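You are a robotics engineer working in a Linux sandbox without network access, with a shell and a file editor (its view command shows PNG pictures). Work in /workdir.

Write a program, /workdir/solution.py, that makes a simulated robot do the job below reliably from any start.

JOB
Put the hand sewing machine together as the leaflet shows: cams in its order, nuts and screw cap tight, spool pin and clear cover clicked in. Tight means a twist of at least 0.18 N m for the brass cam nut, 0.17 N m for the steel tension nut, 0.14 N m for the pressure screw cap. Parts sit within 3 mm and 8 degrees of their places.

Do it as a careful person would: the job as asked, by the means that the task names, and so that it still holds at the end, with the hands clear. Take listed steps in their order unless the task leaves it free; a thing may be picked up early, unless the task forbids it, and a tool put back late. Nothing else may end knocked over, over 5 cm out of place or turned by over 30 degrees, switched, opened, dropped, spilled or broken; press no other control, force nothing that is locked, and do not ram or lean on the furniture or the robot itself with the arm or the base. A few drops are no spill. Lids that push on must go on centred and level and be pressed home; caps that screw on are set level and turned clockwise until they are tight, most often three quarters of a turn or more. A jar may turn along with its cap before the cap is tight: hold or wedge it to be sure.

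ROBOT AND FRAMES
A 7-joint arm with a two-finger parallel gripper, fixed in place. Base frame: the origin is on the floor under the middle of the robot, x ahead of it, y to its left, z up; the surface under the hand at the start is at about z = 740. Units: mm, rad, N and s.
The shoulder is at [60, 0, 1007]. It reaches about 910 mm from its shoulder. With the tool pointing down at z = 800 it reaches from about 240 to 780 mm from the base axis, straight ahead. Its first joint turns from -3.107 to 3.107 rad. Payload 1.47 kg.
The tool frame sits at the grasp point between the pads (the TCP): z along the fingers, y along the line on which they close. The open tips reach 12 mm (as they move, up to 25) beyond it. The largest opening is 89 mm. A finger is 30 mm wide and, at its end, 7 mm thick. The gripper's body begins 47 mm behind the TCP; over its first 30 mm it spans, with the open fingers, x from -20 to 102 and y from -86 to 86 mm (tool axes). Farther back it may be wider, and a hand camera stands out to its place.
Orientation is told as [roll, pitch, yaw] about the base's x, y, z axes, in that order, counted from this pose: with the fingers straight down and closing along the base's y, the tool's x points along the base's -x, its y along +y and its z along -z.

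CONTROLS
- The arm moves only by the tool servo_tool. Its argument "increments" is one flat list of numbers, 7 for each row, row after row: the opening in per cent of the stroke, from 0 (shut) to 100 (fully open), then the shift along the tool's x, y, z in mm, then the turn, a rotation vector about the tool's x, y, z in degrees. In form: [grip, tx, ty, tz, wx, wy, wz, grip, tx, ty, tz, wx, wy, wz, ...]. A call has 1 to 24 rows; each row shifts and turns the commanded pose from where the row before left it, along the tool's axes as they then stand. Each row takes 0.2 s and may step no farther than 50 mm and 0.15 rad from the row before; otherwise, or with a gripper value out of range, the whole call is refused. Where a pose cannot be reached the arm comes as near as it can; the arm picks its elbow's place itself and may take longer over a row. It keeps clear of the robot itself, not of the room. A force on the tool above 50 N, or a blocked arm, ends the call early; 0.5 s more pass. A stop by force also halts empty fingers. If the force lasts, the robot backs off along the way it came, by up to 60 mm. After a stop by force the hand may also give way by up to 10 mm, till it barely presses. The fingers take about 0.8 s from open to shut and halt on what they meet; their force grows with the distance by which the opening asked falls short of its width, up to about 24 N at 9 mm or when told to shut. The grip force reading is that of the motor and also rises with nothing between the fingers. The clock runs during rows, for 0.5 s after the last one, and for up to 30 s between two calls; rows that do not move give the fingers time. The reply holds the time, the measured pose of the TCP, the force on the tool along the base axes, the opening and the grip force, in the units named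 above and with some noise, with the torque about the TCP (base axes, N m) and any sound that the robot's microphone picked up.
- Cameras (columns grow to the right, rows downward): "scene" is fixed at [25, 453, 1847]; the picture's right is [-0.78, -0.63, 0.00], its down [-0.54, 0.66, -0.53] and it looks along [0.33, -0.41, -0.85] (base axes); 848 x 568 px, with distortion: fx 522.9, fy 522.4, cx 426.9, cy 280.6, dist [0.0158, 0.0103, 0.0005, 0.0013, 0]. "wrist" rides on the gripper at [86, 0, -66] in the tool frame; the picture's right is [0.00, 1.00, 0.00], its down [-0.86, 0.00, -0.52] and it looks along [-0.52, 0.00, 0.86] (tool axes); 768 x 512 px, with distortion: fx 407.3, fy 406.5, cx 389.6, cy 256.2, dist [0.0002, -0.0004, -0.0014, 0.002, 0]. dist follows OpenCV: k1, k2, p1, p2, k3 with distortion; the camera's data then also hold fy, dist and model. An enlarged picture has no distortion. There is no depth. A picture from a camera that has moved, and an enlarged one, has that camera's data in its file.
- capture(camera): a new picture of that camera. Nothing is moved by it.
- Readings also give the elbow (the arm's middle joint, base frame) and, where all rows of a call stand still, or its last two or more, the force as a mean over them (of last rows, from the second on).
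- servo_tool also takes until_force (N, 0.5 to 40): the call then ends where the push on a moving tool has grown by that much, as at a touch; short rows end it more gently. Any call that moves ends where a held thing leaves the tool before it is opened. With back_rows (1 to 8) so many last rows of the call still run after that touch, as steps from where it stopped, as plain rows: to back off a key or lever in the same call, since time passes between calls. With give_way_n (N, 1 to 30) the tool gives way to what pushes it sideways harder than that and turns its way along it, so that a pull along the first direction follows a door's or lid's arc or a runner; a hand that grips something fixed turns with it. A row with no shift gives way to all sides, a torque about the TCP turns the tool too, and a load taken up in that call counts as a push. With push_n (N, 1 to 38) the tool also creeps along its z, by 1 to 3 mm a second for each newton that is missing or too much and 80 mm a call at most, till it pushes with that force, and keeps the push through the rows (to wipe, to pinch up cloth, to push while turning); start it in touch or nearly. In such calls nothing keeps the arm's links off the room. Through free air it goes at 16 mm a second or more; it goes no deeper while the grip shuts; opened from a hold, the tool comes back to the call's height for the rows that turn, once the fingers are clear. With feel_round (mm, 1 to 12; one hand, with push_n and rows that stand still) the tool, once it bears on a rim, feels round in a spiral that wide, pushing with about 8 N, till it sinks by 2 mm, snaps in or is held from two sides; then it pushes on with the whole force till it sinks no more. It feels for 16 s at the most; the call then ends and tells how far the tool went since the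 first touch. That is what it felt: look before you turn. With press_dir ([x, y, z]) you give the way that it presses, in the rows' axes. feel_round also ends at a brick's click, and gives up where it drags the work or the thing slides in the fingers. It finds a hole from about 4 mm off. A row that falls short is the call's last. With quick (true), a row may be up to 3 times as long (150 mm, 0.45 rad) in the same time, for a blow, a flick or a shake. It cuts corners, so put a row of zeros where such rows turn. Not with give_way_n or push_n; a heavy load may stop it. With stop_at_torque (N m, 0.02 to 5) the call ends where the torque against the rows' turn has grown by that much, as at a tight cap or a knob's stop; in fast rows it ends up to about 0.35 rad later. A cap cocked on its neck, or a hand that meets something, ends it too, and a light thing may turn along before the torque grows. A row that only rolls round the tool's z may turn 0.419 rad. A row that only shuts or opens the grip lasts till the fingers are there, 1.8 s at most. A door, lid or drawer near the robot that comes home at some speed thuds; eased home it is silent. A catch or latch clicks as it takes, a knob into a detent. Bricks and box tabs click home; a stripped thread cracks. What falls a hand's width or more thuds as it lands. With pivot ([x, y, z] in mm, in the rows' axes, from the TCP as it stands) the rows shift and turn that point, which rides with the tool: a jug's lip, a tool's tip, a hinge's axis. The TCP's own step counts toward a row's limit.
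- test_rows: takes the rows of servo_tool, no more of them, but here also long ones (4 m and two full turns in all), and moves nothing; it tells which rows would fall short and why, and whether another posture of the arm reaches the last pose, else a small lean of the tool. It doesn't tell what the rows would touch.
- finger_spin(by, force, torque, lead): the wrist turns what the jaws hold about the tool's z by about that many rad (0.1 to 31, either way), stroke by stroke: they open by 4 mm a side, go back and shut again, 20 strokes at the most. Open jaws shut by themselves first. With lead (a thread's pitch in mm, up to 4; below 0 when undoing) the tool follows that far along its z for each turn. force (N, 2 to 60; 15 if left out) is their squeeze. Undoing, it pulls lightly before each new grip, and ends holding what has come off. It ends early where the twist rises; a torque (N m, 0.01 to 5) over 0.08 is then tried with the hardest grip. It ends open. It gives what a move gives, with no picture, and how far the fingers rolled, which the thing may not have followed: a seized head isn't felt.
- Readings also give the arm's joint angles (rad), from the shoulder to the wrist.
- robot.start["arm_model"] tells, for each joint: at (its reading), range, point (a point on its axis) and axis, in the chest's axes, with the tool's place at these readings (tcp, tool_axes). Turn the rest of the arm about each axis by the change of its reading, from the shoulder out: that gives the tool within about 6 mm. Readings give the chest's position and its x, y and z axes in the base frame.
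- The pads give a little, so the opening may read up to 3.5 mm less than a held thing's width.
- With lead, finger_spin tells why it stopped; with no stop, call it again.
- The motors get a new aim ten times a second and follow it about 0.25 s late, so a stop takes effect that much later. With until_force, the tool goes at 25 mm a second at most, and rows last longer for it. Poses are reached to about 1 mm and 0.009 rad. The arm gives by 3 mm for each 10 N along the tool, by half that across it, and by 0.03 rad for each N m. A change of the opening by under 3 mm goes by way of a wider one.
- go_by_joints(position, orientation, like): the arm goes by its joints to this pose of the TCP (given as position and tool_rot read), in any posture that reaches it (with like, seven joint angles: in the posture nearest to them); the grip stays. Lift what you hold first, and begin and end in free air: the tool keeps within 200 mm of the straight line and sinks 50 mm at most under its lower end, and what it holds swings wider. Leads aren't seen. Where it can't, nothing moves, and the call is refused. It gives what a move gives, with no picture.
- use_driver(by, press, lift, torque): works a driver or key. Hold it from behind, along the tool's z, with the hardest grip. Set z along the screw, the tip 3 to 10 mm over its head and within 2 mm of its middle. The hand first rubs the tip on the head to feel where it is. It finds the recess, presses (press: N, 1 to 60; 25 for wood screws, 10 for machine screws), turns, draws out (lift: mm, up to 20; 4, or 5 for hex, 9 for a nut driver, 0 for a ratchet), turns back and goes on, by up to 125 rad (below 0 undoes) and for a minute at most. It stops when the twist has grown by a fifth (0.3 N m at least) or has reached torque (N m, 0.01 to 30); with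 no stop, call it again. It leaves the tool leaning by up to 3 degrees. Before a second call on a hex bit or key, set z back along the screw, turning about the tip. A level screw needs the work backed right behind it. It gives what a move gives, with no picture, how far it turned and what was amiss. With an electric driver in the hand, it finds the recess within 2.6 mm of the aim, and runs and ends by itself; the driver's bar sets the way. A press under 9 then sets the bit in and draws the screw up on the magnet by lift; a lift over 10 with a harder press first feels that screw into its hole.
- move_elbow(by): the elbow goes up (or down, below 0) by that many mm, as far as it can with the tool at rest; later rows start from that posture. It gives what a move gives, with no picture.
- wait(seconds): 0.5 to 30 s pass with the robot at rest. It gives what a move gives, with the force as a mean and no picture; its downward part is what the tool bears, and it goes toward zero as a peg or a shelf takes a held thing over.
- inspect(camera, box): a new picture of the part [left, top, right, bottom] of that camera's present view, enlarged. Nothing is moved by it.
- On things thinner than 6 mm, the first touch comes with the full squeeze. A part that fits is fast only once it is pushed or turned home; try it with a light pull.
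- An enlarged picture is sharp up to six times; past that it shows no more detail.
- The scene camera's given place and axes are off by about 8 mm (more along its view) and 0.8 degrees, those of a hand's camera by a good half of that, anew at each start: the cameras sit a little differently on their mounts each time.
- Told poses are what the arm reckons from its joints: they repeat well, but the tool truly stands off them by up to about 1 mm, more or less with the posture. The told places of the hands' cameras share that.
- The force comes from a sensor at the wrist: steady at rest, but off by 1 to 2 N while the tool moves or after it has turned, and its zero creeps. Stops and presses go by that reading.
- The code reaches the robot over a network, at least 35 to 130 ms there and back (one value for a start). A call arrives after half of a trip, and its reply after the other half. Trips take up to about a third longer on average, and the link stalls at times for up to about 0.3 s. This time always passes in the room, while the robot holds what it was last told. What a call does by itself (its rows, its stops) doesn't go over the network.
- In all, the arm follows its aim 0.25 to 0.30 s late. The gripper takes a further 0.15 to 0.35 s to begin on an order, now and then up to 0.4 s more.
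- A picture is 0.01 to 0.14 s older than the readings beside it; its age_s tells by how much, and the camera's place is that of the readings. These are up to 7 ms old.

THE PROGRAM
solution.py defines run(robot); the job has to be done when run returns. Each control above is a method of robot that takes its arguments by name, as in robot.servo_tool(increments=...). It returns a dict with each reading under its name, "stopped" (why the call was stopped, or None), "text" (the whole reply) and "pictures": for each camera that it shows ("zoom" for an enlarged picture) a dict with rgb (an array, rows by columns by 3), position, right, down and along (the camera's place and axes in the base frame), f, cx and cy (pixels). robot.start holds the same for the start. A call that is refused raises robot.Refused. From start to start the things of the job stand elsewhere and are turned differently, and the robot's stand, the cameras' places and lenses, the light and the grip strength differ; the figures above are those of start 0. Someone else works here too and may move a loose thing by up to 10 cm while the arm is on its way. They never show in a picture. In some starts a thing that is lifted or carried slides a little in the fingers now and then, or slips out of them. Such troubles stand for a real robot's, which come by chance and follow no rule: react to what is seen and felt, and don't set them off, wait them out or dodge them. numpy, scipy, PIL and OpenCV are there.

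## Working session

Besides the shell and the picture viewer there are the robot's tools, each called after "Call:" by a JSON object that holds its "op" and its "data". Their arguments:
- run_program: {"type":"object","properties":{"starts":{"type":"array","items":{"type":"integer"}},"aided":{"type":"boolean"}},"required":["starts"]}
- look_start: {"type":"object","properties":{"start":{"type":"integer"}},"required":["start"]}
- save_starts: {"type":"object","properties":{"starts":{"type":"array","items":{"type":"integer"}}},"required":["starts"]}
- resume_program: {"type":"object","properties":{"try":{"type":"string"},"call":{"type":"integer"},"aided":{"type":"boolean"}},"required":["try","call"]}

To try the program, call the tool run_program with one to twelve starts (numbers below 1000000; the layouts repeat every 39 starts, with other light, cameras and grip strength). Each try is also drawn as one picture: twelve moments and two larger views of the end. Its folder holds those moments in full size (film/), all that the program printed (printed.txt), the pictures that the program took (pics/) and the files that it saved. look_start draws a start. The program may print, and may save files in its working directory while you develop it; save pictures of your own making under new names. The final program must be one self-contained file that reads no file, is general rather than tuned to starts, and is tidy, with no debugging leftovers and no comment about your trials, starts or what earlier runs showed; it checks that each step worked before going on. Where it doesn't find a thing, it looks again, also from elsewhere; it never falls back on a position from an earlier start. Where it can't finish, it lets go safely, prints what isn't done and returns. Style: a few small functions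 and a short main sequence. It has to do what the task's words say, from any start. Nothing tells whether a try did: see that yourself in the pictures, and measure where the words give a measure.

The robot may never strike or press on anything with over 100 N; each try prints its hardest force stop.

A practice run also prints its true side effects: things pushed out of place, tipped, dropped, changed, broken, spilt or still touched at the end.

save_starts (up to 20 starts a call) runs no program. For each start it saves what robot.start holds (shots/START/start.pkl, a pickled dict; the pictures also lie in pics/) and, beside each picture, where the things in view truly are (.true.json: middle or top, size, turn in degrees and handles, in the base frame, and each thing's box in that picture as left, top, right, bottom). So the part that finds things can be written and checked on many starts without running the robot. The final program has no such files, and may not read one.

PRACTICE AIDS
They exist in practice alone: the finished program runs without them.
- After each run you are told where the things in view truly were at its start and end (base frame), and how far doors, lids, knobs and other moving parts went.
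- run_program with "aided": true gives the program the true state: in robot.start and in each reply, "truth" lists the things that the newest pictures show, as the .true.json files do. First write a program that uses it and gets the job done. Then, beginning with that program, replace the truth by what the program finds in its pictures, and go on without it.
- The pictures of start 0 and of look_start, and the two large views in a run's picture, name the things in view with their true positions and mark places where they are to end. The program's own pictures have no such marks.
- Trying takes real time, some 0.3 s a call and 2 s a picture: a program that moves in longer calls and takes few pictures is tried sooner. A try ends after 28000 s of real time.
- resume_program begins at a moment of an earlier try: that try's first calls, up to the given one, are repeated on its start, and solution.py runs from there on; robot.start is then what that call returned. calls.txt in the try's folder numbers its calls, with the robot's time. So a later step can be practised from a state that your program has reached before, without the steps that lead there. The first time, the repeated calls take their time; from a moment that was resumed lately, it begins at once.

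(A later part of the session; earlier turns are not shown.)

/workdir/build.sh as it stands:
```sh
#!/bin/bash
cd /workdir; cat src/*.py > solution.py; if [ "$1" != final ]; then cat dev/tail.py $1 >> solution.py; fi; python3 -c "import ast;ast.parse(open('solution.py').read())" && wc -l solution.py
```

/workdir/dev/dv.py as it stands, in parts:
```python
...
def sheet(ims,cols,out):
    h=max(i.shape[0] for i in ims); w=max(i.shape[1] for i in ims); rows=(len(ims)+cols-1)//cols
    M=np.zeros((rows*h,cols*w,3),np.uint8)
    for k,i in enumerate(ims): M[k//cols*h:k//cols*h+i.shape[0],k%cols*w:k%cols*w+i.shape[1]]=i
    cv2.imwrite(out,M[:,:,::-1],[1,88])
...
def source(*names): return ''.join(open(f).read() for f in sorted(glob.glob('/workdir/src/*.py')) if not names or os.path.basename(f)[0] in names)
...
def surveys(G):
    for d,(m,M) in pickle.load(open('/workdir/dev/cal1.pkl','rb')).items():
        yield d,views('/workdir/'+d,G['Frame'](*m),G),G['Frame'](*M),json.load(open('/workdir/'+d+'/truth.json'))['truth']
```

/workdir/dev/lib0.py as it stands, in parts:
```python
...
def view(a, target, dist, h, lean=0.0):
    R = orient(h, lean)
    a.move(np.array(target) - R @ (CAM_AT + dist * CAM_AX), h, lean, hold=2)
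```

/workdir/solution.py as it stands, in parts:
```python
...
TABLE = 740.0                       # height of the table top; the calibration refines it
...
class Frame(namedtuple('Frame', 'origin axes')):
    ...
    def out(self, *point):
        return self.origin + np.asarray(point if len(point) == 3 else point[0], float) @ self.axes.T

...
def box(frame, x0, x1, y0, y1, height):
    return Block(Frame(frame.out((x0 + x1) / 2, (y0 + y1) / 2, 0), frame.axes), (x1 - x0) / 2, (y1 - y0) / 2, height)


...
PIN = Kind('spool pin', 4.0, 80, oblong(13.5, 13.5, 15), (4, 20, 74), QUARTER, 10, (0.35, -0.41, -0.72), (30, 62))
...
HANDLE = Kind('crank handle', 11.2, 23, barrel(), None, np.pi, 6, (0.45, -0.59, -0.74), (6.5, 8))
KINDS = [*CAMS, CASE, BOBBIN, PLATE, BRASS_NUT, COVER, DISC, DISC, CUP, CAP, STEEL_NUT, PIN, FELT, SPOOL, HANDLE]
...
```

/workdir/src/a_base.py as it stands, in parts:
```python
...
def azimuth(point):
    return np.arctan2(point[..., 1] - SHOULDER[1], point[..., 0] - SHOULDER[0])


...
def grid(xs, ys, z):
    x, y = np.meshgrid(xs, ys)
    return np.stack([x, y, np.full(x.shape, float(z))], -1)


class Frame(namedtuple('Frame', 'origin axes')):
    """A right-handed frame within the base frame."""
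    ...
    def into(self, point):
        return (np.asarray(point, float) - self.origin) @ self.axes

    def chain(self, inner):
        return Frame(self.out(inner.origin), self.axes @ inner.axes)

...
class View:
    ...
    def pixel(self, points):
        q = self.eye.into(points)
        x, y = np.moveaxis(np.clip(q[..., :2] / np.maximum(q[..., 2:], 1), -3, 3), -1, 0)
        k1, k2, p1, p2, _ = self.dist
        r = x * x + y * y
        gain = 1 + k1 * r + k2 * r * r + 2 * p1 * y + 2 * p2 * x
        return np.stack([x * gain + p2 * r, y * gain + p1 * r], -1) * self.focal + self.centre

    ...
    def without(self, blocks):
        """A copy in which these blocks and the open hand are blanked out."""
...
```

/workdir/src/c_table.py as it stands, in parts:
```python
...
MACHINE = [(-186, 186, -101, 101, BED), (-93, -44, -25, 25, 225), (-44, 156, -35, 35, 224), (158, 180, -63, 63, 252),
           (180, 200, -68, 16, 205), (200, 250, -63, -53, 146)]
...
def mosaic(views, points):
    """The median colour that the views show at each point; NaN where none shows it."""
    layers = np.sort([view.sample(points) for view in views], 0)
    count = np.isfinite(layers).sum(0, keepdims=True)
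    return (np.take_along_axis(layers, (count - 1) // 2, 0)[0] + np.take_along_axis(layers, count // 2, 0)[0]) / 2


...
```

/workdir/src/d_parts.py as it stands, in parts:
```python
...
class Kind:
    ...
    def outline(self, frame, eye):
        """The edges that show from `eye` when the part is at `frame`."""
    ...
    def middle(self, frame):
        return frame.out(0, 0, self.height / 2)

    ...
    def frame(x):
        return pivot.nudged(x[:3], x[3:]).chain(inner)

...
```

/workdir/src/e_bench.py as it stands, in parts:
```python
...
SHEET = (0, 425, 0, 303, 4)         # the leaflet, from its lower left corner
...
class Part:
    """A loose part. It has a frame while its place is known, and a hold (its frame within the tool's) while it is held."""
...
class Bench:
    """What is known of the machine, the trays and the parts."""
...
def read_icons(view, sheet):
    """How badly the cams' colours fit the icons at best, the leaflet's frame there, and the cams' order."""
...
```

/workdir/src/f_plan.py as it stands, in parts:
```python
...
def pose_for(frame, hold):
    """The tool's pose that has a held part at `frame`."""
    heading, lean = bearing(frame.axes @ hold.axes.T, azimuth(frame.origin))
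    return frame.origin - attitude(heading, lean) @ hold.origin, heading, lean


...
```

```bash
cd /workdir && cat src/f_plan.py src/g_skills.py
```

```text
# ---------------------------------------------------------------- choosing grasps and routes

Grasp = namedtuple('Grasp', 'start hold goal')  # the part's frame where it lies, within the tool's, and where it is to go
GAP = 7.0                           # the fingers open this much wider than a part
WRIST = 2.6                         # the hand turns this far either way
LEAN = 1.05                         # and leans this far
NOTCH = QUARTER / 9


def fingertip(opening):
    """How far the fingertips reach beyond the tool's origin."""
    return np.sqrt(55 ** 2 - (opening / 2 - 8.5) ** 2) - 29.8


def hand(opening):
    """Spheres that cover the hand, as rows of centre and radius in the tool frame."""
    tip, y = fingertip(opening), opening / 2
    half = [(x, y + 3.5, tip - z, 3.5) for x in (-11.5, -4, 4, 11.5) for z in (3.5, 13)]
    half += [(x, y + 7.5, tip - z, 7.5) for x in (-8, 8) for z in (27, 40)]
    half += [(0, y + 22, tip - 62, 17), (0, 40, -67, 20), (0, 12, -67, 20), (0, 25, -110, 38), (82, 6, -74, 22),
             (55, 0, -100, 20), (-40, 15, -132, 30), (0, 0, -180, 50), (0, 0, -250, 56)]
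    return np.concatenate([half, np.multiply(half, [1, -1, 1, 1])])


def clearance(blocks, spheres, points, heading, lean):
    """The room between each block and the arm with the tool at each point; far below zero where the arm cannot do it."""
    wrist, elbow = skeleton(points, heading, lean)[:2]
    centres = np.concatenate([points[:, None] + spheres[:, :3] @ attitude(heading, lean).T, np.linspace(wrist, elbow, 4, axis=1)], 1)
    room = np.min([block.distance(centres) - np.r_[spheres[:, 3], [42] * 4] for block in blocks], 2)
    span = np.linalg.norm(wrist - SHOULDER, axis=1)
    return np.where((SHORTEST < span) & (span < LONGEST - 1) & (np.abs(heading - azimuth(wrist)) < WRIST), room, -99)


def pose_for(frame, hold):
    """The tool's pose that has a held part at `frame`."""
    heading, lean = bearing(frame.axes @ hold.axes.T, azimuth(frame.origin))
    return frame.origin - attitude(heading, lean) @ hold.origin, heading, lean


def options(blocks, kind, frame, pitch, feet, shunned=()):
    """For each notch round a part that is held at a pitch to its axis: the room of each foot, and the awkwardness."""
    near = [block for block in blocks if block.distance(frame.origin + 100 * UP) < 300]
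    room, cost, spheres = np.full((36, len(feet)), -99.0), np.zeros((36, 1)), hand(kind.width + GAP)
    for notch in range(0, 36, 1 if frame.upright else 18):
        axes = frame.axes @ attitude(notch * NOTCH, pitch)
        heading, lean = bearing(axes, azimuth(frame.origin))
        if abs(lean) < LEAN:
            room[notch] = clearance(near, spheres, frame.origin - feet @ axes.T, heading, lean).min(0)
            cost[notch] = 0.1 * (heading - azimuth(frame.origin)) ** 2 + 2 * sum(abs(wrap(heading - h)) < 0.5 for h in shunned)
    return room, cost


def tilt(frame, pitch):
    """How far the hand must lean at the least to hold a part at that pitch."""
    return min(abs(bearing(frame.axes @ attitude(side, pitch), 0)[1]) for side in (0, np.pi))


def plan(bench, part, goal, period):
    """The best grasp that takes a part to the frame `goal`, turned to within `period` of it, or None."""
    kind, blocks, best = part.kind, bench.obstacles() + bench.floors(), (-np.inf, None)
    starts = [part.frame] + [part.frame.nudged([0, 0, kind.height], [0, np.pi, 0])] * (kind is HANDLE)
    depths = (0, kind.grip[1] - kind.grip[0]) if part.frame.axes[2, 2] > 0.7 else (3, 3 + kind.radius / 5)
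    shifts, depths = np.array(list(product([0, -4, 4, -8, 8, -11, 11], np.linspace(*depths, 4)))).T
    allowed = (np.arange(36)[:, None, None] - np.arange(36)[:, None]) % max(round(period / NOTCH), 1) == 0
    ways = [(2 * (tilt(start, pitch) + tilt(goal, pitch)) + 0.1 * abs(tilt(start, pitch) - tilt(goal, pitch)), pitch, k)
            for pitch in np.arange(-32, 32) * np.pi / 32 for k, start in enumerate(starts)]
    for price, pitch, k in sorted(ways):
        if best[0] > 5.5 - price or price > 4 * LEAN:
            break
        feet = np.c_[shifts, 0 * shifts, fingertip(kind.width) - depths] - kind.grip[1] * attitude(0, pitch)[2]
        first_room, first_cost = options(blocks, kind, starts[k], pitch, feet, part.shunned)
        last_room, last_cost = options(blocks, kind, goal, pitch, feet)
        room = np.minimum(first_room[:, None], last_room + 2)
        merit = np.minimum(room, 4.5) + np.clip(room - 4.5, 0, 10) / 50 + depths / (depths.max() + 1) - 0.08 * np.abs(shifts)
        merit = np.where(allowed & (room > 1.5), merit - first_cost[:, None] - last_cost - price, -np.inf)
        first, last, foot = np.unravel_index(merit.argmax(), merit.shape)
        if merit.max() > best[0]:
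            best = (merit.max(), Grasp(starts[k], Frame(feet[foot], attitude(first * NOTCH, pitch).T),
                                       Frame(goal.origin, goal.axes @ turn((last - first) * NOTCH))))
    return best[1]


def profile(blocks, spheres, corners):
    """The lowest safe poses along straight lines through `corners`, closer together near the ends; None if there are none."""
    marks = np.r_[0, np.cumsum(np.linalg.norm(np.diff(corners, axis=0) * [1, 1, 0, 130, 130], axis=1) + 1e-6)]
    ways = marks[-1] * (1 - np.cos(np.linspace(0, np.pi, int(marks[-1] / 32) + 2))) / 2
    poses = np.transpose([np.interp(ways, marks, values) for values in corners.T])
    levels = corners[-1, 2] + 15 * np.arange((corners[:, 2].min() - corners[-1, 2]) // 15, (TRAVEL - corners[-1, 2]) / 15)
    first, last = (clearance(blocks, spheres, pose[None, :3], *pose[3:]) for pose in corners[[0, -1]])
    free = np.array([(clearance(blocks, spheres, grid(*pose[:2, None], 0)[0] + levels[:, None] * UP, *pose[3:])
                      > np.clip(np.minimum(first + 0.4 * way, last + 0.4 * (marks[-1] - way)) - 1, 1, 20)).all(0)
                     for way, pose in zip(ways, poses)])
    lowest = np.pad(free.argmax(1), 1, 'edge')
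    lowest = np.max([lowest[:-2], lowest[1:-1], lowest[2:]], 0)
    lowest = np.minimum(np.maximum.accumulate(lowest), np.maximum.accumulate(lowest[::-1])[::-1])
    poses[:, 2] = np.maximum(levels[lowest], np.where(ways < 20, corners[0, 2] + 20, 0))
    return np.r_[corners[:1], poses, corners[-1:]] if free[np.arange(len(free)), lowest].all() else None


def route(bench, part, start, end):
    """Poses that carry a part from one pose to another, lifting it no more than is needed; None if there are none."""
    load = part.hold.out(np.r_[part.kind.edges[::9, 0], [[0, 0, 0]]])
    spheres = np.r_[hand(part.kind.width), np.c_[load, 0 * load[:, 0]]]
    blocks = [block for block in bench.obstacles() if block.height != TRAY_RIM] + [box(bench.machine, *BENCH, TRAY_RIM)]
    blocks += [block._replace(height=block.height - 12, rounding=block.rounding + 100) for other in bench.loose
               if other.frame and other.kind.height > 20 for block in other.kind.bulk(other.frame)]  # it may have been moved
    start, end = np.r_[start], np.r_[end]
    detours = [[end + np.r_[bench.machine.axes @ turn(k * np.pi / 4) @ [160, 0, 0], (start - end)[3:] / 4]] for k in range(8)]
    routes = [profile(blocks, spheres, np.array([start, *via, end])) for via in [[], *detours]]
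    return min((poses for poses in routes if poses is not None), default=None,
               key=lambda poses: np.linalg.norm(np.diff(poses[:, :3], axis=0), axis=1) @ (poses[1:, 2] - TABLE))


# ---------------------------------------------------------------- handling a part

def holding(arm, kind):
    return -4 - 4 * (kind in CAMS) < arm.width - kind.width < 2 and arm.opening < arm.width


def check_hold(arm, part):
    if not holding(arm, part.kind):
        raise Failed(f'the {part.kind.name} is not in the fingers')


def sight(bench, part, grasp):
    """Hover over a part, and measure it from close by."""
    arm, kind, (point, heading, lean) = bench.arm, part.kind, pose_for(grasp.start, grasp.hold)
    arm.rise()
    arm.opening = kind.width + GAP
    if not arm.travel(point + 85 * UP, heading, lean):
        raise Failed(f'the arm did not get to the {kind.name}')
    pivot = Frame(kind.middle(grasp.start), np.eye(3))
    view = arm.look_at(pivot.origin, 22 + np.hypot(kind.radius, kind.height / 2))
    spread = (10, 10, 0, 0, 0, 0.15 * bool(kind.period or not grasp.start.upright))
    frame, support = bench.vet(kind, view, *locate(kind, view, grasp.start, pivot, spread))
    if support < LIKELY:
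        raise Failed(f'the {kind.name} is not where it was seen')
    return frame


def take(bench, part, grasp):
    """Close the fingers on a part."""
    arm, kind = bench.arm, part.kind
    part.shunned.append(pose_for(grasp.start, grasp.hold)[1])
    frame = sight(bench, part, grasp)
    point, heading, lean = pose_for(frame, grasp.hold)
    above = frame.out(kind.edges[:, 0])[:, 2].max() + 12 + fingertip(kind.width) * np.cos(lean) + 15 * abs(np.sin(lean))
    if arm.steer([*point[:2], above], heading, lean, until_force=8):
        arm.advance((point[2] - arm.tool.origin[2]) * UP, 5)
    if arm.tool.origin[2] > point[2] + 2:
        raise Failed(f'the way to the {kind.name} is blocked')
    arm.grip(0)
    check_hold(arm, part)
    hold = arm.tool.relate(frame)
    part.hold, part.frame = Frame(hold.origin * [1, 0, 1], hold.axes), None
    part.guesses.insert(0, frame)
    part.shunned.pop()


def feel_hold(arm, part):
    """Measure the hold anew, since a part may slide in the fingers."""
    kind, expected = part.kind, arm.tool.chain(part.hold)
    pivot = Frame(expected.out(0, 0, kind.grip[1]), turn(arm.heading))
    view = arm.look_at(expected.out(0, 0, min(kind.height / 2, 25)), 40)
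    frame, support = locate(kind, view, expected, pivot, (7, 0.9, 7, 0, 0.22, 0.15 * bool(kind.period or not expected.upright)))
    if support > LIKELY:
        part.hold = arm.tool.relate(frame)


def present(bench, part, goal, way):
    """Carry a part to `goal`, which lies in free air, arriving against the direction `way`."""
    arm, pose = bench.arm, pose_for(goal.moved(8 * way), part.hold)
    poses = route(bench, part, (arm.point, arm.heading, arm.lean), pose)
    arrived = arm.travel(*pose) if poses is None else arm.follow(poses[1:])
    check_hold(arm, part)
    if not arrived:
        raise Failed(f'the {part.kind.name} could not be carried there')
    feel_hold(arm, part)
    arm.steer(*pose_for(goal, part.hold))
    check_hold(arm, part)


def release(arm, part):
    arm.grip(max(arm.width, part.kind.width) + GAP - 1)
    arm.move(arm.point + 24 * UP, step=12)
    part.hold = None


def put_down(bench, part, frame):
    """Set a held part down gently at a frame."""
    present(bench, part, frame.moved(18 * UP), UP)
    bench.arm.advance(-22 * UP, 3)
    release(bench.arm, part)
    part.guesses.insert(0, frame)


def let_go(bench, part):
    """Put back what is still held, and take the hand away."""
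    arm = bench.arm
    if part.hold and holding(arm, part.kind):
        try:
            put_down(bench, part, part.guesses[0])
        except Failed:
            arm.advance(-400 * UP * holding(arm, part.kind), 3)
    release(arm, part)
    arm.rise()
    part.frame = None
```

```bash
cd /workdir && cat src/h_job.py; cat dev/tail.py
```

```text
# ---------------------------------------------------------------- fitting the parts
# A seat has the frame that its part is to have, and these lengths along that frame's axis: `mouth`, where the part's
# foot meets the post or hole, and `slack`, how far short of its place the part may be let go.

Seat = namedtuple('Seat', 'kind frame mouth slack fasten')


def lift_of(arm, part, seat):
    """How far the held part is short of its seat."""
    return seat.frame.into(arm.tool.out(part.hold.origin))[2]


def thread_on(arm, part, seat):
    """Slide a part on to its post or into its hole, feeling for the way where it catches; True if it went."""
    inward = -seat.frame.axes[:, 2]
    for _ in range(3):
        arm.advance(inward * (lift_of(arm, part, seat) - max(seat.slack - 5, -1)), 6)
        if holding(arm, part.kind) and lift_of(arm, part, seat) > seat.slack:
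            arm.press(inward, 8, feel_round=3)
        check_hold(arm, part)
        if lift_of(arm, part, seat) <= seat.slack:
            return True
    return False


def click(arm, part, seat):
    """Press a part home till it is heard to snap in."""
    for force in (18, 28):
        if 'snap' not in arm.heard:
            arm.press(-UP, force)
    return 'snap' in arm.heard


def tighten(arm, part, seat):
    """Run a nut down in light strokes, and tighten it with the full grip."""
    kind, ahead, lift = part.kind, azimuth(seat.frame.origin), max(lift_of(arm, part, seat), 0)
    for _ in range(26):
        arm.grip(kind.width + 6)
        arm.move(seat.frame.out(0, 0, lift + kind.grip[0] + 1 + fingertip(kind.width)), lean=0)
        arm.roll(ahead + 1.9, 0.41)
        arm.grip(kind.width - 5.5)
        if not arm.roll(ahead - 1.5, 0.41, stop_at_torque=0.11):
            arm.grip(0)
            if not arm.roll(arm.heading - 0.8, 0.05, stop_at_torque=TIGHT):
                return True
        lift = max(lift - (ahead + 1.9 - arm.heading) / (2 * np.pi), 0)
    return False


def seats(bench):
    """The leaflet's steps, in their order."""
    steps = [(CASE, (*WELL, 40), 54.7, 13.5, None), (BOBBIN, (*WELL, 42), 55, 12.5, None), (PLATE, (*WELL, 54.7), BED, 2, None)]
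    steps += [(kind, (SHAFT, 0, 224 + 8 * k), 277, 2, None) for k, kind in enumerate(bench.cams)]
    steps += [(BRASS_NUT, (SHAFT, 0, 264), 277, 8.5, tighten), (COVER, (SHAFT, 0, 225), 277, 4, click),
              (DISC, (TENSION, 0, 225), 262, 9, None), (DISC, (TENSION, 0, 229.5), 262, 9, None),
              (CUP, (TENSION, 0, 234), 262, 4, None), (CAP, (STUD, 0, 225), 237, 6.5, tighten),
              (STEEL_NUT, (TENSION, 0, 250), 262, 8.5, tighten), (PIN, (PIN_HOLE, 0, 210.6), 223, 6, click),
              (FELT, (PIN_HOLE, 0, 225), 291, 14, None), (SPOOL, (PIN_HOLE, 0, 230), 291, 4, None)]
    upright = [Seat(kind, bench.machine.nudged(place, np.zeros(3)), top - place[2], *rest) for kind, place, top, *rest in steps]
    return upright + [Seat(HANDLE, bench.machine.nudged([197.5, -58, 140.7], [0, QUARTER, 0]), 51, 2, None)]


def on_post(seat, frame):
    """How far short of its seat a part is that sits on its post or in its hole; None if it is elsewhere."""
    x, y, lift = seat.frame.into(frame.origin)
    return lift if np.hypot(x, y) < 4 and -3 < lift < seat.mouth and frame.axes[:, 2] @ seat.frame.axes[:, 2] > 0.9 else None


def look_on_post(bench, seat, view=None):
    """The best fit of a part on its post, and its support."""
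    kind, frame = seat.kind, seat.frame
    view = view or bench.peer(frame.out(0, 0, (seat.mouth + kind.height) / 2), 10 + kind.radius + (seat.mouth + kind.height) / 3)
    frame, support = bench.vet(kind, view, *locate(kind, view, frame, frame, (1.9, 1.9, seat.mouth, 0, 0, kind.period / 2)))
    return frame, support * (on_post(seat, frame) is not None)


def search(bench, part, seat):
    """Fits of a missing part: on its post, where it last lay, where the table has changed, and at the other guesses."""
    kind = part.kind
    yield look_on_post(bench, seat)
    yield bench.examine(kind, part.guesses[:1])
    for place in bench.changes():
        yield bench.examine(kind, [kind.resting(place, 0, rest) for rest in kind.rests], 24)
    for frame in part.guesses[1:8]:
        yield bench.examine(kind, [frame])


def grasp_for(bench, part, seat):
    """A grasp that takes a part to its seat, or None after moving the part to where it is easier to grasp."""
    kind, goal = part.kind, seat.frame.moved((seat.slack + 5 * (seat.frame.origin[2] < TABLE + BED)) * seat.frame.axes[:, 2])
    grasp = plan(bench, part, goal, kind.period)
    if grasp:
        return grasp
    for rest, place in product(kind.rests[:2], bench.free_spots()):
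        grasp = plan(bench, part, kind.resting(place, azimuth(place), rest), 0)
        if grasp:
            take(bench, part, grasp)
            return put_down(bench, part, grasp.goal)
    raise Failed(f'the {kind.name} cannot be grasped')


def install(bench, part, seat, grasp):
    """Take a part, fit it, let it go, and look where it is."""
    arm, kind, outward = bench.arm, part.kind, seat.frame.axes[:, 2]
    take(bench, part, grasp)
    goal, lift = Frame(seat.frame.origin, grasp.goal.axes), on_post(seat, part.guesses[0])
    if lift is not None:
        arm.steer(*pose_for(goal.moved((lift + 2 * bool(kind.period)) * outward), part.hold), until_force=10)
    else:
        present(bench, part, goal.moved((seat.mouth + 9) * outward), outward)
    if not thread_on(arm, part, seat):
        arm.advance((seat.mouth + 17 - lift_of(arm, part, seat)) * outward, 15)
        present(bench, part, goal.moved((seat.mouth + 9) * outward), outward)
        if not thread_on(arm, part, seat):
            arm.advance((seat.mouth + 9 - lift_of(arm, part, seat)) * outward, 15)
            raise Failed(f'the {kind.name} does not go on')
    part.fast = bool(seat.fasten and seat.fasten(arm, part, seat))
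    release(arm, part)
    arm.move(within_reach(arm.point + 60 * UP, arm.heading, arm.lean))
    view = arm.look_at(kind.middle(seat.frame), 25 + kind.radius + kind.height / 3)
    part.frame = best_of([look_on_post(bench, seat, view)])


def in_place(part, seat):
    lift = on_post(seat, part.frame)
    return lift is not None and lift < 2.8 and (part.fast or not seat.fasten)


def do_step(bench, seat):
    """Work at one step of the leaflet until its part is seen to be in place."""
    part = next(part for part in bench.loose if part.kind is seat.kind)
    bench.arm.heard = ''
    for _ in range(9):
        try:
            part.frame = part.frame or best_of(search(bench, part, seat))
            if not part.frame:
                raise Failed(f'the {part.kind.name} was not found')
            if in_place(part, seat):
                bench.loose.remove(part)
                bench.fixed += part.kind.bulk(seat.frame)[:1]
                return True
            grasp = grasp_for(bench, part, seat)
            if grasp:
                install(bench, part, seat, grasp)
        except Failed as trouble:
            print(f'trying again: {trouble}')
            let_go(bench, part)
    return False


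def run(robot):
    arm = Arm(robot)
    try:
        bench = Bench(arm)
        steps = seats(bench)
        while steps and do_step(bench, steps[0]):
            steps.pop(0)
        print('not fitted: ' + ', '.join(seat.kind.name for seat in steps) if steps else 'the machine is put together')
    except (Failed, robot.Refused) as trouble:
        print(f'the machine is not put together: {trouble}')
    arm.rise()


# ======================= development only =======================
import time, pickle, traceback, sys
np.set_printoptions(suppress=True, precision=1, linewidth=200)
LOG = open('log.txt', 'w'); SHOTS = []; STATE = dict(truth={}, t=0, t0=time.time(), call=0)
NAME={'bobbin':'orange bobbin','cover plate':'bobbin cover plate','clear cover':'clear cam cover','screw cap':'pressure screw cap','spool felt':'red spool felt','thread spool':'teal thread spool','crank handle':'wooden crank handle'}
def tn(k): return NAME.get(k.name,k.name.replace(' cam',' stitch cam') if k.name.endswith('cam') else k.name)
def log(*a): print('%6.1f #%d'%(STATE['t'],STATE['call']),*a,file=LOG,flush=True)
class Spy:
    def __init__(s,r): s.r=r; s.start=r.start; s.Refused=r.Refused
    def __getattr__(s,n):
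        def f(**k):
            try: r=getattr(s.r,n)(**k)
            except s.Refused as e: log('REFUSED',n,str(e)[:200]); raise
            STATE['call']+=1; STATE['t']=r.get('time_s',STATE['t'])
            if r.get('pictures'): STATE['truth']=r.get('truth',[])
            if 'position' in r:
                t=[l for l in r['text'].split('\n')[8:] if not l.startswith(('chest','joint','elbow','stops so'))]
                t=' / '.join(t).replace("the force on the tool changed by as much as was asked; the commanded pose now lies on the row's line, as far along as the tool got",'touch').replace('; the commanded pose is now the measured one','')
                o={a:b for a,b in k.items() if a not in('increments','position','orientation','like','press_dir')}
                log('   .',n[:5],len(k.get('increments',[]))//7,o or '',np.array(r['position']),'F',np.array(r['wrist_force']),'Tz',r['wrist_torque'][2],'w',r['gripper_width'],r['grip_force'],'j',np.array(r['joint angles'])[[2,4,6]],'|',t[:260])
            return r
        return f
def spy(name):
    def wrap_(g):
        inner=globals()[name]; globals()[name]=lambda *a,**k: g(inner,*a,**k)
    return wrap_
@spy('locate')
def _(f,kind,view,expected,pivot,spread,*a,**k):
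    out=f(kind,view,expected,pivot,spread,*a,**k); fr,sup=out[:2]; who=sys._getframe(2).f_code.co_name
    d=(fr.origin-expected.origin)@pivot.axes; rv=np.degrees(Rotation.from_matrix(fr.axes@expected.axes.T).as_rotvec()@pivot.axes)
    tt=[t for t in STATE['truth'] if t['name']==tn(kind)]; tr=''
    if tt:
        t=min(tt,key=lambda t:np.linalg.norm(fr.origin-t['centre'])); tr='truth-fit %s tilt %s'%((np.array(t['centre'])-fr.out(0,0,kind.height/2))@pivot.axes,t['tilt'])
    log('LOC',who,kind.name,'d',d,'rot',rv,'sup %.2f'%sup,tr)
    im=view.rgb.copy()
    for F,c in((expected,(255,0,0)),(fr,(0,255,0))):
        for p in view.pixel(outline(kind,F,view.eye.origin)[:,0]): cv2.circle(im,(int(np.clip(p[0],-99,999)*16),int(np.clip(p[1],-99,999)*16)),30,c,-1,cv2.LINE_AA,4)
    im=cv2.resize(im,(384,256),interpolation=cv2.INTER_AREA)
    for c,w in(((0,0,0),3),((255,255,0),1)): cv2.putText(im,'#%d %s %s %.2f'%(STATE['call'],who,kind.name,sup),(2,14),0,0.5,c,w,cv2.LINE_AA)
    cv2.imwrite('loc_%04d_%s_%s.jpg'%(STATE['call'],who,kind.name.replace(' ','')),im[:,:,::-1])
    pickle.dump(dict(kind=kind.name,tool=tuple(view.tool),eye=tuple(view.eye),expected=tuple(expected),pivot=tuple(pivot),spread=spread,found=tuple(fr),sup=sup,truth=tt,call=STATE['call'],who=who,white=STATE.get('white')),open('loc_%04d.pkl'%STATE['call'],'wb'))
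    return out
@spy('plan')
def _(f,bench,part,*a,**k):
    g=f(bench,part,*a,**k); log('PLAN',part.kind.name,bench.machine.into(part.frame.origin),g and 'h %.2f lean %.1f foot %s last %.2f'%(g[0]-azimuth(part.frame.origin),g[1],g[2],wrap(g[3]-bench.machine.yaw))); return g
@spy('install')
def _(f,bench,part,seat):
    log('=== INSTALL',seat.kind.name,'real %d'%(time.time()-STATE['t0'])); STATE['bench']=bench
    try: return f(bench,part,seat)
    except Failed as e: log('FAILED',e); raise
@spy('lift_of')
def _(f,bench,seat,hold):
    v=f(bench,seat,hold)
    if STATE.get('lift')!=(STATE['call']): log('     lift %.1f xy'%v,bench.machine.into(bench.arm.tool.out(hold.origin))[:2]-seat.place[:2])
    STATE['lift']=STATE['call']; return v
_study=Bench.study
def study(self,views):
    got=[]; self.assign=lambda s:(got.extend(s),Bench.assign(self,s)); _study(self,views); STATE['white']=self.white; del self.assign
    log('STUDY',self.machine.origin,'%.2f'%np.degrees(self.machine.yaw),self.arm.mount.origin,[c.name[0] for c in self.cams])
    log('  ',[(p.kind.name,p.frame and self.machine.into(p.frame.origin)[:2].round().tolist(),p.frame and [round(float(max([s for s,n,f in got if self.loose[n] is p and (np.linalg.norm(f.origin-p.frame.origin)<9)==w]+[-1])),2) for w in (True,False)]) for p in self.loose])
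    pickle.dump(dict(machine=tuple(self.machine),sheet=tuple(self.sheet),trays=[tuple(t) for t in self.trays],mount=tuple(self.arm.mount),tools=[tuple(v.tool) for v in views],loose=[(p.kind.name,p.frame and tuple(p.frame)) for p in self.loose]),open('study_%04d.pkl'%STATE['call'],'wb'))
    im=np.nan_to_num(mosaic(views,self.machine.out(grid(np.arange(-500,620,1.2),np.arange(340,-250,-1.2),14)))).clip(0,255).astype(np.uint8)
    for p in self.loose:
        if p.frame:
            q=self.machine.into(p.frame.origin); q=(int((q[0]+500)/1.2),int((340-q[1])/1.2)); cv2.circle(im,q,2,(255,0,255),-1); cv2.putText(im,p.kind.name[:9],(q[0]-20,q[1]-16),0,0.38,(0,0,255),1,cv2.LINE_AA)
    cv2.imwrite('study_%04d.jpg'%STATE['call'],im[:,:,::-1])
Bench.study=study
_run=run
def run(robot):
    try: _run(Spy(robot))
    except Exception: log(traceback.format_exc()); print(traceback.format_exc()[-600:])
    b=STATE.get('bench'); log('END real %d'%(time.time()-STATE['t0']),b and [p.kind.name for p in b.loose])
```

```bash
cd /workdir && cat dev/mock.py dev/t25.py dev/t26.py dev/locs.py dev/dv.py dev/ed.py; ls runs dev shots | head -120
```

```text
from dv import *
exec(source())
R={**pickle.load(open('dev/det0.pkl','rb')),**pickle.load(open('dev/det1.pkl','rb'))}
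M,S,TR,F=R['runs/014_start0']; st=pickle.load(open('shots/0/start.pkl','rb'))
class Robot:
    start=st; Refused=KeyError
    def __init__(s): s.p=np.array(st['position'],float); s.R=Rotation.from_euler('xyz',st['tool_rot']).as_matrix()@np.diag([-1.,1,-1]); s.w=88.8; s.j=st['joint angles'][6]; s.n=0
    def rep(s,stop=None): s.n+=1; return dict(position=s.p.tolist(),tool_rot=Rotation.from_matrix(s.R@np.diag([-1.,1,-1])).as_euler('xyz').tolist(),gripper_width=s.w,grip_force=24,stopped=stop,text='heard: snap',wrist_force=[0,0,0],wrist_torque=[0,0,0],**{'joint angles':[0]*6+[s.j]},pictures=dict(wrist=st['pictures']['wrist'],zoom=st['pictures']['wrist']))
    def servo_tool(s,increments,**k):
        for r in np.reshape(increments,(-1,7)):
            assert np.linalg.norm(r[1:4])<=50 and np.linalg.norm(r[4:])<=(24.0 if abs(r[1:6]).max()<1e-9 else 8.59),r
            s.p=s.p+s.R@r[1:4]; s.R=s.R@Rotation.from_rotvec(r[4:],degrees=True).as_matrix(); s.j+=np.radians(r[6]); s.w=max(r[0]*.888,CUR[0])
        return s.rep('torque' if 'stop_at_torque' in k else None)
    def go_by_joints(s,position,orientation,like): s.p=np.array(position); s.R=Rotation.from_euler('xyz',orientation).as_matrix()@np.diag([-1.,1,-1]); s.j=like[6]; return s.rep()
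    def wait(s,**k): return s.rep()
    def capture(s,**k): return s.rep()
    def inspect(s,camera,box): assert 0<=box[0]<box[2]<=768 and 0<=box[1]<box[3]<=512,box; return s.rep()
CUR=[0]
def init(B,arm):
    B.arm=arm; B.machine=Frame(*M); B.sheet=Frame(*S); B.trays=[Frame(*t) for t in TR]; B.loose=[Part(k) for k in KINDS]; B.built=[]; B.stands=[]; B.cams=CAMS; B.white=np.zeros(3)
    for p,f in zip(B.loose,F): p.frame=Frame(*f)
Bench.__init__=init; _l=locate; _p=pick
def locate(kind,view,expected,*a):
    t=time.time(); out=_l(kind,view,expected,*a); T.append(time.time()-t); return (expected,1.0,*out[2:])
def pick(b,part,g): CUR[0]=2*part.kind.radius; return _p(b,part,g)
discord=lambda *a:np.zeros(1); T=[]
r=Robot(); run(r); print('calls',r.n,'locate s',np.round(T,1))
from dv import *
exec(source('a','b','c','d','e'))
exec(''.join(l for l in open('dev/t20.py') if l.startswith(('NAME','def tn'))))
R={}
for i,(d,V,M,T) in enumerate(surveys(globals())):
    if i%2!=int(sys.argv[1]): continue
    t0=time.time(); v=V[10]; mt=Frame(v.tool.into(v.eye.origin),v.tool.axes.T@v.eye.axes)
    B=Bench.__new__(Bench); B.machine=M; B.loose=[Part(k) for k in KINDS]; B.built=[]; B.stands=[]
    S=M.chain(Frame([238, 158, 0], Rotation.from_euler('x', 1.02).as_matrix())); err,B.sheet,cams=read_icons(v,S)
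    got=[]; B.assign=lambda s:(got.extend(s),Bench.assign(B,s)); B.study(V[:10])
    msg=[]
    for p in B.loose:
        k=p.kind
        if not p.frame: msg.append('NONE '+k.name); continue
        tt=[t for n,t in T.items() if n.replace(' 2','')==tn(k)]; q=p.frame.origin
        if k is PIN:
            if np.hypot(*(B.trays[1].into(q)[:2]-[42,128]))>6: msg.append(f'PIN {B.trays[1].into(q)[:2].round()}')
        elif tt and min(np.hypot(*(q[:2]-t['centre'][:2])) for t in tt)>(6 if k is not HANDLE else 12): msg.append(f'BAD {k.name} {M.into(q)[:2].round()}')
        if k in (PIN,COVER,PLATE) if 0 else k.name in('spool pin','clear cover','cover plate'): msg.append(k.name[-5:]+' %.2f/%.2f'%tuple(max([s for s,n,f in got if B.loose[n] is p and (np.linalg.norm(f.origin-q)<9)==w]+[-1]) for w in (True,False)))
    print(d[5:],''.join(c.name[0] for c in cams),round(err,2),S.into(B.sheet.origin)[:2].round(),round(time.time()-t0),msg,flush=True)
    R[d]=(tuple(M),tuple(B.sheet),[tuple(t) for t in B.trays],[tuple(p.frame) if p.frame else None for p in B.loose])
pickle.dump(R,open('dev/det%s.pkl'%sys.argv[1],'wb'))
from dv import *
exec(source())
R={**pickle.load(open('dev/det0.pkl','rb')),**pickle.load(open('dev/det1.pkl','rb'))}
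order=[CAMS[i] for i in (0,4,2,3,1)]
for i,(d,(M,S,TR,F)) in enumerate(sorted(R.items())):
    if i%2!=int(sys.argv[1]): continue
    B=Bench.__new__(Bench); B.machine=Frame(*M); B.sheet=Frame(*S); B.trays=[Frame(*t) for t in TR]; B.loose=[Part(k) for k in KINDS]; B.built=[]; B.stands=[]
    for p,f in zip(B.loose,F): p.frame=Frame(*f) if f else None
    out=[]; t0=time.time()
    for seat in seats(order):
        part=next(p for p in B.loose if p.kind is seat.kind); goal=seat_frame(B,seat,0,0,seat.slack+5*(seat.place[2]<BED))
        g=plan(B,part,goal,seat.period,seat.fit is screw_on); tag=''
        if not g:
            pl=B.free_spot(); g=plan(B,part,Frame(pl,np.eye(3)),0); tag='*%s'%B.machine.into(part.frame.origin)[:2].round()
            if g:
                part.frame=Frame(pl,part.frame.axes)
                if not plan(B,part,goal,seat.period,seat.fit is screw_on): tag+='NO2'
        if not g: out.append(f'NONE {seat.kind.name}{tag}')
        elif tag or g.lean or g.foot[0]: out.append(f'{seat.kind.name[:3]}{seat.kind.name[-2:]}{tag} {g.lean:.1f}')
        B.loose.remove(part); B.built+=bulk(seat.kind,seat_frame(B,seat))[:1]
    print(d[9:],round(time.time()-t0),', '.join(out),flush=True)
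from dv import *
def records(G,pat='/workdir/runs/018_start*',kind=None,who=None):
    F=G['Frame']
    for d in sorted(glob.glob(pat)):
        zs=sorted(glob.glob(d+'/pics/*zoom*.png'),key=lambda f:int(os.path.basename(f).split('_')[0]))
        fs=sorted(glob.glob(d+'/loc_*.pkl'))
        for k,f in enumerate(fs):
            r=pickle.load(open(f,'rb')); r['dir']=d
            if (kind and r['kind'] not in kind) or (who and r['who'] not in who): continue
            pic=dict(r['pic'],rgb=cv2.imdecode(r['pic']['png'],1)) if 'pic' in r else load(zs[k-len(fs)])
            for k in('tool','eye','expected','pivot','found'): r[k]=F(*r[k])
            T=r['tool']; r['view']=G['View'](pic,T,F(T.into(r['eye'].origin),T.axes.T@r['eye'].axes))
            yield r
import sys,pickle,time,glob,json,os
sys.path.insert(0,'/workdir/dev')
import numpy as np, cv2
np.set_printoptions(suppress=True,precision=2,linewidth=170)
def load(f):
    d=json.load(open(f[:-4]+'.json')); d['rgb']=cv2.imread(f)[:,:,::-1].copy(); return d
def sheet(ims,cols,out):
    h=max(i.shape[0] for i in ims); w=max(i.shape[1] for i in ims); rows=(len(ims)+cols-1)//cols
    M=np.zeros((rows*h,cols*w,3),np.uint8)
    for k,i in enumerate(ims): M[k//cols*h:k//cols*h+i.shape[0],k%cols*w:k%cols*w+i.shape[1]]=i
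    cv2.imwrite(out,M[:,:,::-1],[1,88])
def u8(x): return np.ascontiguousarray(np.clip(np.nan_to_num(x),0,255).astype(np.uint8))
def label(im,t,at=(2,12),col=(255,255,0),s=0.4):
    cv2.putText(im,t,at,0,s,(0,0,0),3,cv2.LINE_AA); cv2.putText(im,t,at,0,s,col,1,cv2.LINE_AA); return im
def dots(im,q,col=(0,255,0),r=10):
    for p in np.reshape(q,(-1,2)): cv2.circle(im,(int(p[0]*16),int(p[1]*16)),r,col,-1,cv2.LINE_AA,4)
    return im
def source(*names): return ''.join(open(f).read() for f in sorted(glob.glob('/workdir/src/*.py')) if not names or os.path.basename(f)[0] in names)
def mount0(G): return G['Frame'](np.array([86,0,-66.4]),G['Rotation'].from_matrix(np.array([[0,1,0],[-.856,0,-.517],[-.517,0,.856]]).T).as_matrix())
def views(d,mount=None,G=None):
    m=json.load(open(d+'/truth.json'))['meta']; fs=sorted(glob.glob(d+'/pics/*_wrist.png'))[1:]
    return [G['View'](load(f),G['Frame'](np.array(k[0]),np.array(k[1])),mount or mount0(G)) for f,k in zip(fs,m)]
def surveys(G):
    for d,(m,M) in pickle.load(open('/workdir/dev/cal1.pkl','rb')).items():
        yield d,views('/workdir/'+d,G['Frame'](*m),G),G['Frame'](*M),json.load(open('/workdir/'+d+'/truth.json'))['truth']
def sub(f,*pairs):
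    f='/workdir/'+f; s=open(f).read()
    for a,b in pairs:
        assert a in s,(f,a)
        s=s.replace(a,b)
    open(f,'w').write(s)
dev:
cal.py
cal0.pkl
cal1.pkl
col1.py
col2.py
det0.pkl
det1.pkl
dv.py
ed.py
exp1.py
exp2.py
exp3.py
lib0.py
lib1.py
locs.py
m0.py
m1.py
mock.py
mont.py
p1.py
p2.py
t1.py
t10.py
t11.py
t12.py
t13.py
t14.py
t15.py
t16.py
t17.py
t18.py
t19.py
t2.py
t20.py
t21.py
t22.py
t23.py
t24.py
t25.py
t26.py
t27.py
t28.py
t29.py
t3.py
t30.py
t4.py
t5.py
t6.py
t7.py
t8.py
t9.py
tail.py
trays.pkl
truth.py
vis0.py
x0.npy
x_side.py

runs:
003_start0
004_start0
005_start0
006_start0
007_start0
008_start0
009_start0
010_start0
010_start39
011_start0
012_start0
013_start1
013_start11
013_start14
013_start7
014_start0
014_start1
014_start10
014_start11
014_start2
014_start3
014_start4
014_start5
014_start6
014_start7
014_start8
014_start9
015_start13
015_start16
015_start21
015_start22
015_start27
015_start33
015_start35
015_start37
016_start13
016_start21
016_start24
016_start27
017_start0
017_start1
017_start5
017_start7
018_start0
018_start1
018_start5
018_start7
019_start5
019_start7

shots:
0
1
10
11
12
13
14
15
16
```

```bash
cd /workdir && cat > dev/tail.py <<'EOF'


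# ======================= development only =======================
import time, pickle, traceback, sys
np.set_printoptions(suppress=True, precision=1, linewidth=200)
LOG = open('log.txt', 'w'); SHOTS = []; STATE = dict(truth={}, t=0, t0=time.time(), call=0, n=0)
NAME={'bobbin':'orange bobbin','cover plate':'bobbin cover plate','clear cover':'clear cam cover','screw cap':'pressure screw cap','spool felt':'red spool felt','thread spool':'teal thread spool','crank handle':'wooden crank handle'}
def tn(k): return NAME.get(k.name,k.name.replace(' cam',' stitch cam') if k.name.endswith('cam') else k.name)
def log(*a): print('%6.1f #%d'%(STATE['t'],STATE['call']),*a,file=LOG,flush=True)
class Spy:
    def __init__(s,r): s.r=r; s.start=r.start; s.Refused=r.Refused
    def __getattr__(s,n):
        def f(**k):
            try: r=getattr(s.r,n)(**k)
            except s.Refused as e: log('REFUSED',n,str(e)[:200]); raise
            STATE['call']+=1; STATE['t']=r.get('time_s',STATE['t'])
            if r.get('pictures'): STATE['truth']=r.get('truth',[])
            if 'position' in r:
                t=[l for l in r['text'].split('\n')[8:] if not l.startswith(('chest','joint','elbow','stops so'))]
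                t=' / '.join(t).replace("the force on the tool changed by as much as was asked; the commanded pose now lies on the row's line, as far along as the tool got",'touch').replace('; the commanded pose is now the measured one','')
                o={a:b for a,b in k.items() if a not in('increments','position','orientation','like','press_dir')}
                log('   .',n[:5],len(k.get('increments',[]))//7,o or '',np.array(r['position']),'F',np.array(r['wrist_force']),'Tz',r['wrist_torque'][2],'w',r['gripper_width'],r['grip_force'],'j',np.array(r['joint angles'])[[2,4,6]],'|',t[:260])
            return r
        return f
def spy(name):
    def wrap_(g):
        inner=globals()[name]; globals()[name]=lambda *a,**k: g(inner,*a,**k)
    return wrap_
@spy('locate')
def _(f,kind,view,expected,pivot,spread,*a,**k):
    t0=time.process_time(); out=f(kind,view,expected,pivot,spread,*a,**k); fr,sup=out[:2]; who=sys._getframe(2).f_code.co_name; STATE['n']+=1
    if who.startswith('<'): who=sys._getframe(3).f_code.co_name
    d=(fr.origin-expected.origin)@pivot.axes; rv=np.degrees(Rotation.from_matrix(fr.axes@expected.axes.T).as_rotvec()@pivot.axes)
    tt=[t for t in STATE['truth'] if t['name'].startswith(tn(kind))]; tr=''
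    if tt:
        t=min(tt,key=lambda t:np.linalg.norm(fr.origin-t['centre'])); tr='truth-fit %s tilt %s'%((np.array(t['centre'])-fr.out(0,0,kind.height/2))@pivot.axes,t.get('tilt'))
    log('LOC',STATE['n'],who,kind.name,'d',d,'rot',rv,'sup %.2f'%sup,tr,'cpu %.1f'%(time.process_time()-t0))
    im=view.rgb.copy()
    for F,c in((expected,(255,0,0)),(fr,(0,255,0))):
        for p in view.pixel(kind.outline(F,view.eye.origin)[:,0]): cv2.circle(im,(int(np.clip(p[0],-99,999)*16),int(np.clip(p[1],-99,999)*16)),30,c,-1,cv2.LINE_AA,4)
    im=cv2.resize(im,(384,256),interpolation=cv2.INTER_AREA)
    for c,w in(((0,0,0),3),((255,255,0),1)): cv2.putText(im,'%d #%d %s %s %.2f'%(STATE['n'],STATE['call'],who,kind.name,sup),(2,14),0,0.5,c,w,cv2.LINE_AA)
    cv2.imwrite('loc_%03d_%s_%s.jpg'%(STATE['n'],who,kind.name.replace(' ','')),im[:,:,::-1])
    pickle.dump(dict(kind=kind.name,tool=tuple(view.tool),eye=tuple(view.eye),expected=tuple(expected),pivot=tuple(pivot),spread=spread,found=tuple(fr),sup=sup,truth=tt,call=STATE['call'],who=who,white=STATE.get('white'),n=STATE['n'],
        pic=dict(png=cv2.imencode('.png',view.rgb)[1],f=view.focal[0],cx=view.centre[0],cy=view.centre[1])),open('loc_%03d.pkl'%STATE['n'],'wb'))
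    return out
@spy('plan')
def _(f,bench,part,*a,**k):
    t0=time.process_time(); g=f(bench,part,*a,**k); s=None
    if g:
        p0,p1=pose_for(g.start,g.hold),pose_for(g.goal,g.hold); s='h %.2f lean %.2f -> h %.2f lean %.2f foot %s'%(p0[1]-azimuth(p0[0]),p0[2],p1[1]-azimuth(p1[0]),p1[2],g.hold.origin)
    log('PLAN',part.kind.name,bench.machine.into(part.frame.origin),'zaxis %.1f'%part.frame.axes[2,2],s,'cpu %.1f'%(time.process_time()-t0)); return g
@spy('route')
def _(f,bench,part,*a,**k):
    t0=time.process_time(); g=f(bench,part,*a,**k)
    log('ROUTE',g is not None and 'top %.0f len %.0f'%(g[:,2].max()-TABLE,np.linalg.norm(np.diff(g[:,:3],axis=0),axis=1).sum()),'cpu %.1f'%(time.process_time()-t0)); return g
@spy('do_step')
def _(f,bench,seat):
    log('=== STEP',seat.kind.name,'real %d'%(time.time()-STATE['t0'])); STATE['bench']=bench
    return f(bench,seat)
@spy('let_go')
def _(f,bench,part):
    log('FAILED',sys.exc_info()[1]); return f(bench,part)
@spy('lift_of')
def _(f,arm,part,seat):
    v=f(arm,part,seat)
    if STATE.get('lift')!=(STATE['call']): log('     lift %.1f xy'%v,seat.frame.into(arm.tool.out(part.hold.origin))[:2])
    STATE['lift']=STATE['call']; return v
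_study=Bench.study
def study(self,views):
    _study(self,views); STATE['white']=self.white; STATE['views']=views
    log('STUDY',self.machine.origin,'%.2f'%np.degrees(self.machine.yaw),self.arm.mount.origin,[c.name[0] for c in self.cams])
Bench.study=study
_stock=Bench.take_stock
def stock(self):
    _stock(self); views=STATE['views']
    log('STOCK',[(p.kind.name,p.frame and self.machine.into(p.frame.origin)[:2].round().tolist()) for p in self.loose])
    pickle.dump(dict(machine=tuple(self.machine),sheet=tuple(self.sheet),trays=[tuple(t) for t in self.trays],mount=tuple(self.arm.mount),white=self.white,tools=[tuple(v.tool) for v in views],loose=[(p.kind.name,p.frame and tuple(p.frame)) for p in self.loose]),open('study.pkl','wb'))
    im=np.nan_to_num(mosaic(views,self.machine.out(grid(np.arange(-500,620,1.2),np.arange(340,-250,-1.2),14)))).clip(0,255).astype(np.uint8)
    for p in self.loose:
        if p.frame:
            q=self.machine.into(p.frame.origin); q=(int((q[0]+500)/1.2),int((340-q[1])/1.2)); cv2.circle(im,q,2,(255,0,255),-1); cv2.putText(im,p.kind.name[:9],(q[0]-20,q[1]-16),0,0.38,(0,0,255),1,cv2.LINE_AA)
    cv2.imwrite('study.jpg',im[:,:,::-1])
Bench.take_stock=stock
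_changes=Bench.changes
def changes(self):
    c=_changes(self); log('CHANGES',self.machine.into(c).round().tolist()); return c
Bench.changes=changes
_run=run
def run(robot):
    try: _run(Spy(robot))
    except Exception: log(traceback.format_exc()); print(traceback.format_exc()[-600:])
    b=STATE.get('bench'); log('END real %d'%(time.time()-STATE['t0']),b and [p.kind.name for p in b.loose])
EOF
cat > dev/t25.py <<'EOF'
from dv import *
exec(source('a','b','c','d','e'))
exec(''.join(l for l in open('dev/t20.py') if l.startswith(('NAME','def tn'))))
R={}
for i,(d,V,M,T) in enumerate(surveys(globals())):
    if i%2!=int(sys.argv[1]): continue
    t0=time.time(); v=V[10]
    B=Bench.__new__(Bench); B.machine=M; B.loose=[Part(k) for k in KINDS]; B.fixed=[]
    S=M.chain(Frame([238, 158, 0], Rotation.from_euler('x', 1.02).as_matrix())); err,B.sheet,cams=read_icons(v,S)
    B.study([w.without([box(M,*s) for s in MACHINE]+[box(B.sheet,*SHEET)]) for w in V[:10]])
    msg=[]; F=[]
    for p in B.loose:
        k=p.kind
        if not p.guesses: msg.append('NONE '+k.name); F.append(None); continue
        tt=[t for n,t in T.items() if n.replace(' 2','')==tn(k)]
        if k is PIN: ok=[np.hypot(*(B.trays[1].into(g.origin)[:2]-[42,128]))<6 for g in p.guesses]
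        elif tt: ok=[min(np.hypot(*(k.middle(g)[:2]-t['centre'][:2])) for t in tt)<(6 if k is not HANDLE else 12) for g in p.guesses]
        else: ok=[True]; msg.append('?'+k.name)
        if not ok[0]: msg.append(f'BAD {k.name} rank {ok.index(True) if any(ok) else None}')
        F.append(tuple(p.guesses[ok.index(True) if any(ok) else 0]))
    print(d[5:],''.join(c.name[0] for c in cams),round(err,2),S.into(B.sheet.origin)[:2].round(),round(time.time()-t0),msg,flush=True)
    R[d]=(tuple(M),tuple(B.sheet),[tuple(t) for t in B.trays],F)
pickle.dump(R,open('dev/det%s.pkl'%sys.argv[1],'wb'))
EOF
./build.sh && export OMP_NUM_THREADS=1 && (PYTHONPATH=dev python3 dev/t25.py 0 > /tmp/a0 2>&1 & PYTHONPATH=dev python3 dev/t25.py 1 > /tmp/a1 2>&1; wait; cat /tmp/a0 /tmp/a1)
```

```text
1339 solution.py
Traceback (most recent call last):
  File "/workdir/dev/t25.py", line 1, in <module>
    from dv import *
  File "/workdir/dev/dv.py", line 3, in <module>
    import numpy as np, cv2
ModuleNotFoundError: No module named 'cv2'
Traceback (most recent call last):
  File "/workdir/dev/t25.py", line 1, in <module>
    from dv import *
  File "/workdir/dev/dv.py", line 3, in <module>
    import numpy as np, cv2
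ModuleNotFoundError: No module named 'cv2'
```

```bash
cd /workdir && export OMP_NUM_THREADS=1 && (python3 dev/t25.py 0 > /tmp/a0 2>&1 & python3 dev/t25.py 1 > /tmp/a1 2>&1; wait; cat /tmp/a0 /tmp/a1)
```

```text
014_start0 byrwg 0.32 [-8. -4.] 15 ['?screw cap', '?steel tension nut']
014_start10 byrwg 0.1 [-6. -4.] 14 ['?screw cap', '?steel tension nut', 'BAD spool pin rank 1']
014_start2 byrwg 0.14 [-6. -2.] 14 ['?screw cap']
014_start4 byrwg 0.09 [-6. -4.] 15 []
014_start6 byrwg 0.11 [-6. -4.] 15 ['?screw cap']
014_start8 byrwg 0.17 [-6. -4.] 15 ['?screw cap', '?steel tension nut']
015_start13 byrwg 0.28 [-36.   2.] 14 ['?screw cap', '?steel tension nut']
015_start21 byrwg 0.21 [-16.   6.] 14 ['?screw cap']
015_start27 byrwg 0.19 [-6. -4.] 15 ['?steel tension nut']
015_start35 byrwg 0.27 [-8. -6.] 15 ['?screw cap', '?steel tension nut']
016_start24 byrwg 0.16 [-16.   2.] 14 ['?steel tension nut']
014_start1 byrwg 0.13 [-72.  -4.] 15 ['?screw cap', '?steel tension nut']
014_start11 byrwg 0.2 [-4. -2.] 14 []
014_start3 byrwg 0.12 [-4. -4.] 15 ['?screw cap', '?steel tension nut']
014_start5 byrwg 0.18 [ 2. -6.] 15 ['?screw cap', '?steel tension nut']
014_start7 byrwg 0.16 [-8. -6.] 15 ['?screw cap', '?steel tension nut']
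014_start9 byrwg 0.16 [-4. -6.] 15 ['?screw cap', '?steel tension nut']
015_start16 byrwg 0.09 [-8.  0.] 14 ['?screw cap', '?steel tension nut']
015_start22 byrwg 0.12 [-6. -4.] 14 ['?screw cap']
015_start33 byrwg 0.18 [-6. -4.] 15 ['?screw cap', '?steel tension nut']
015_start37 byrwg 0.11 [-6. -4.] 15 ['?screw cap', '?steel tension nut']
```

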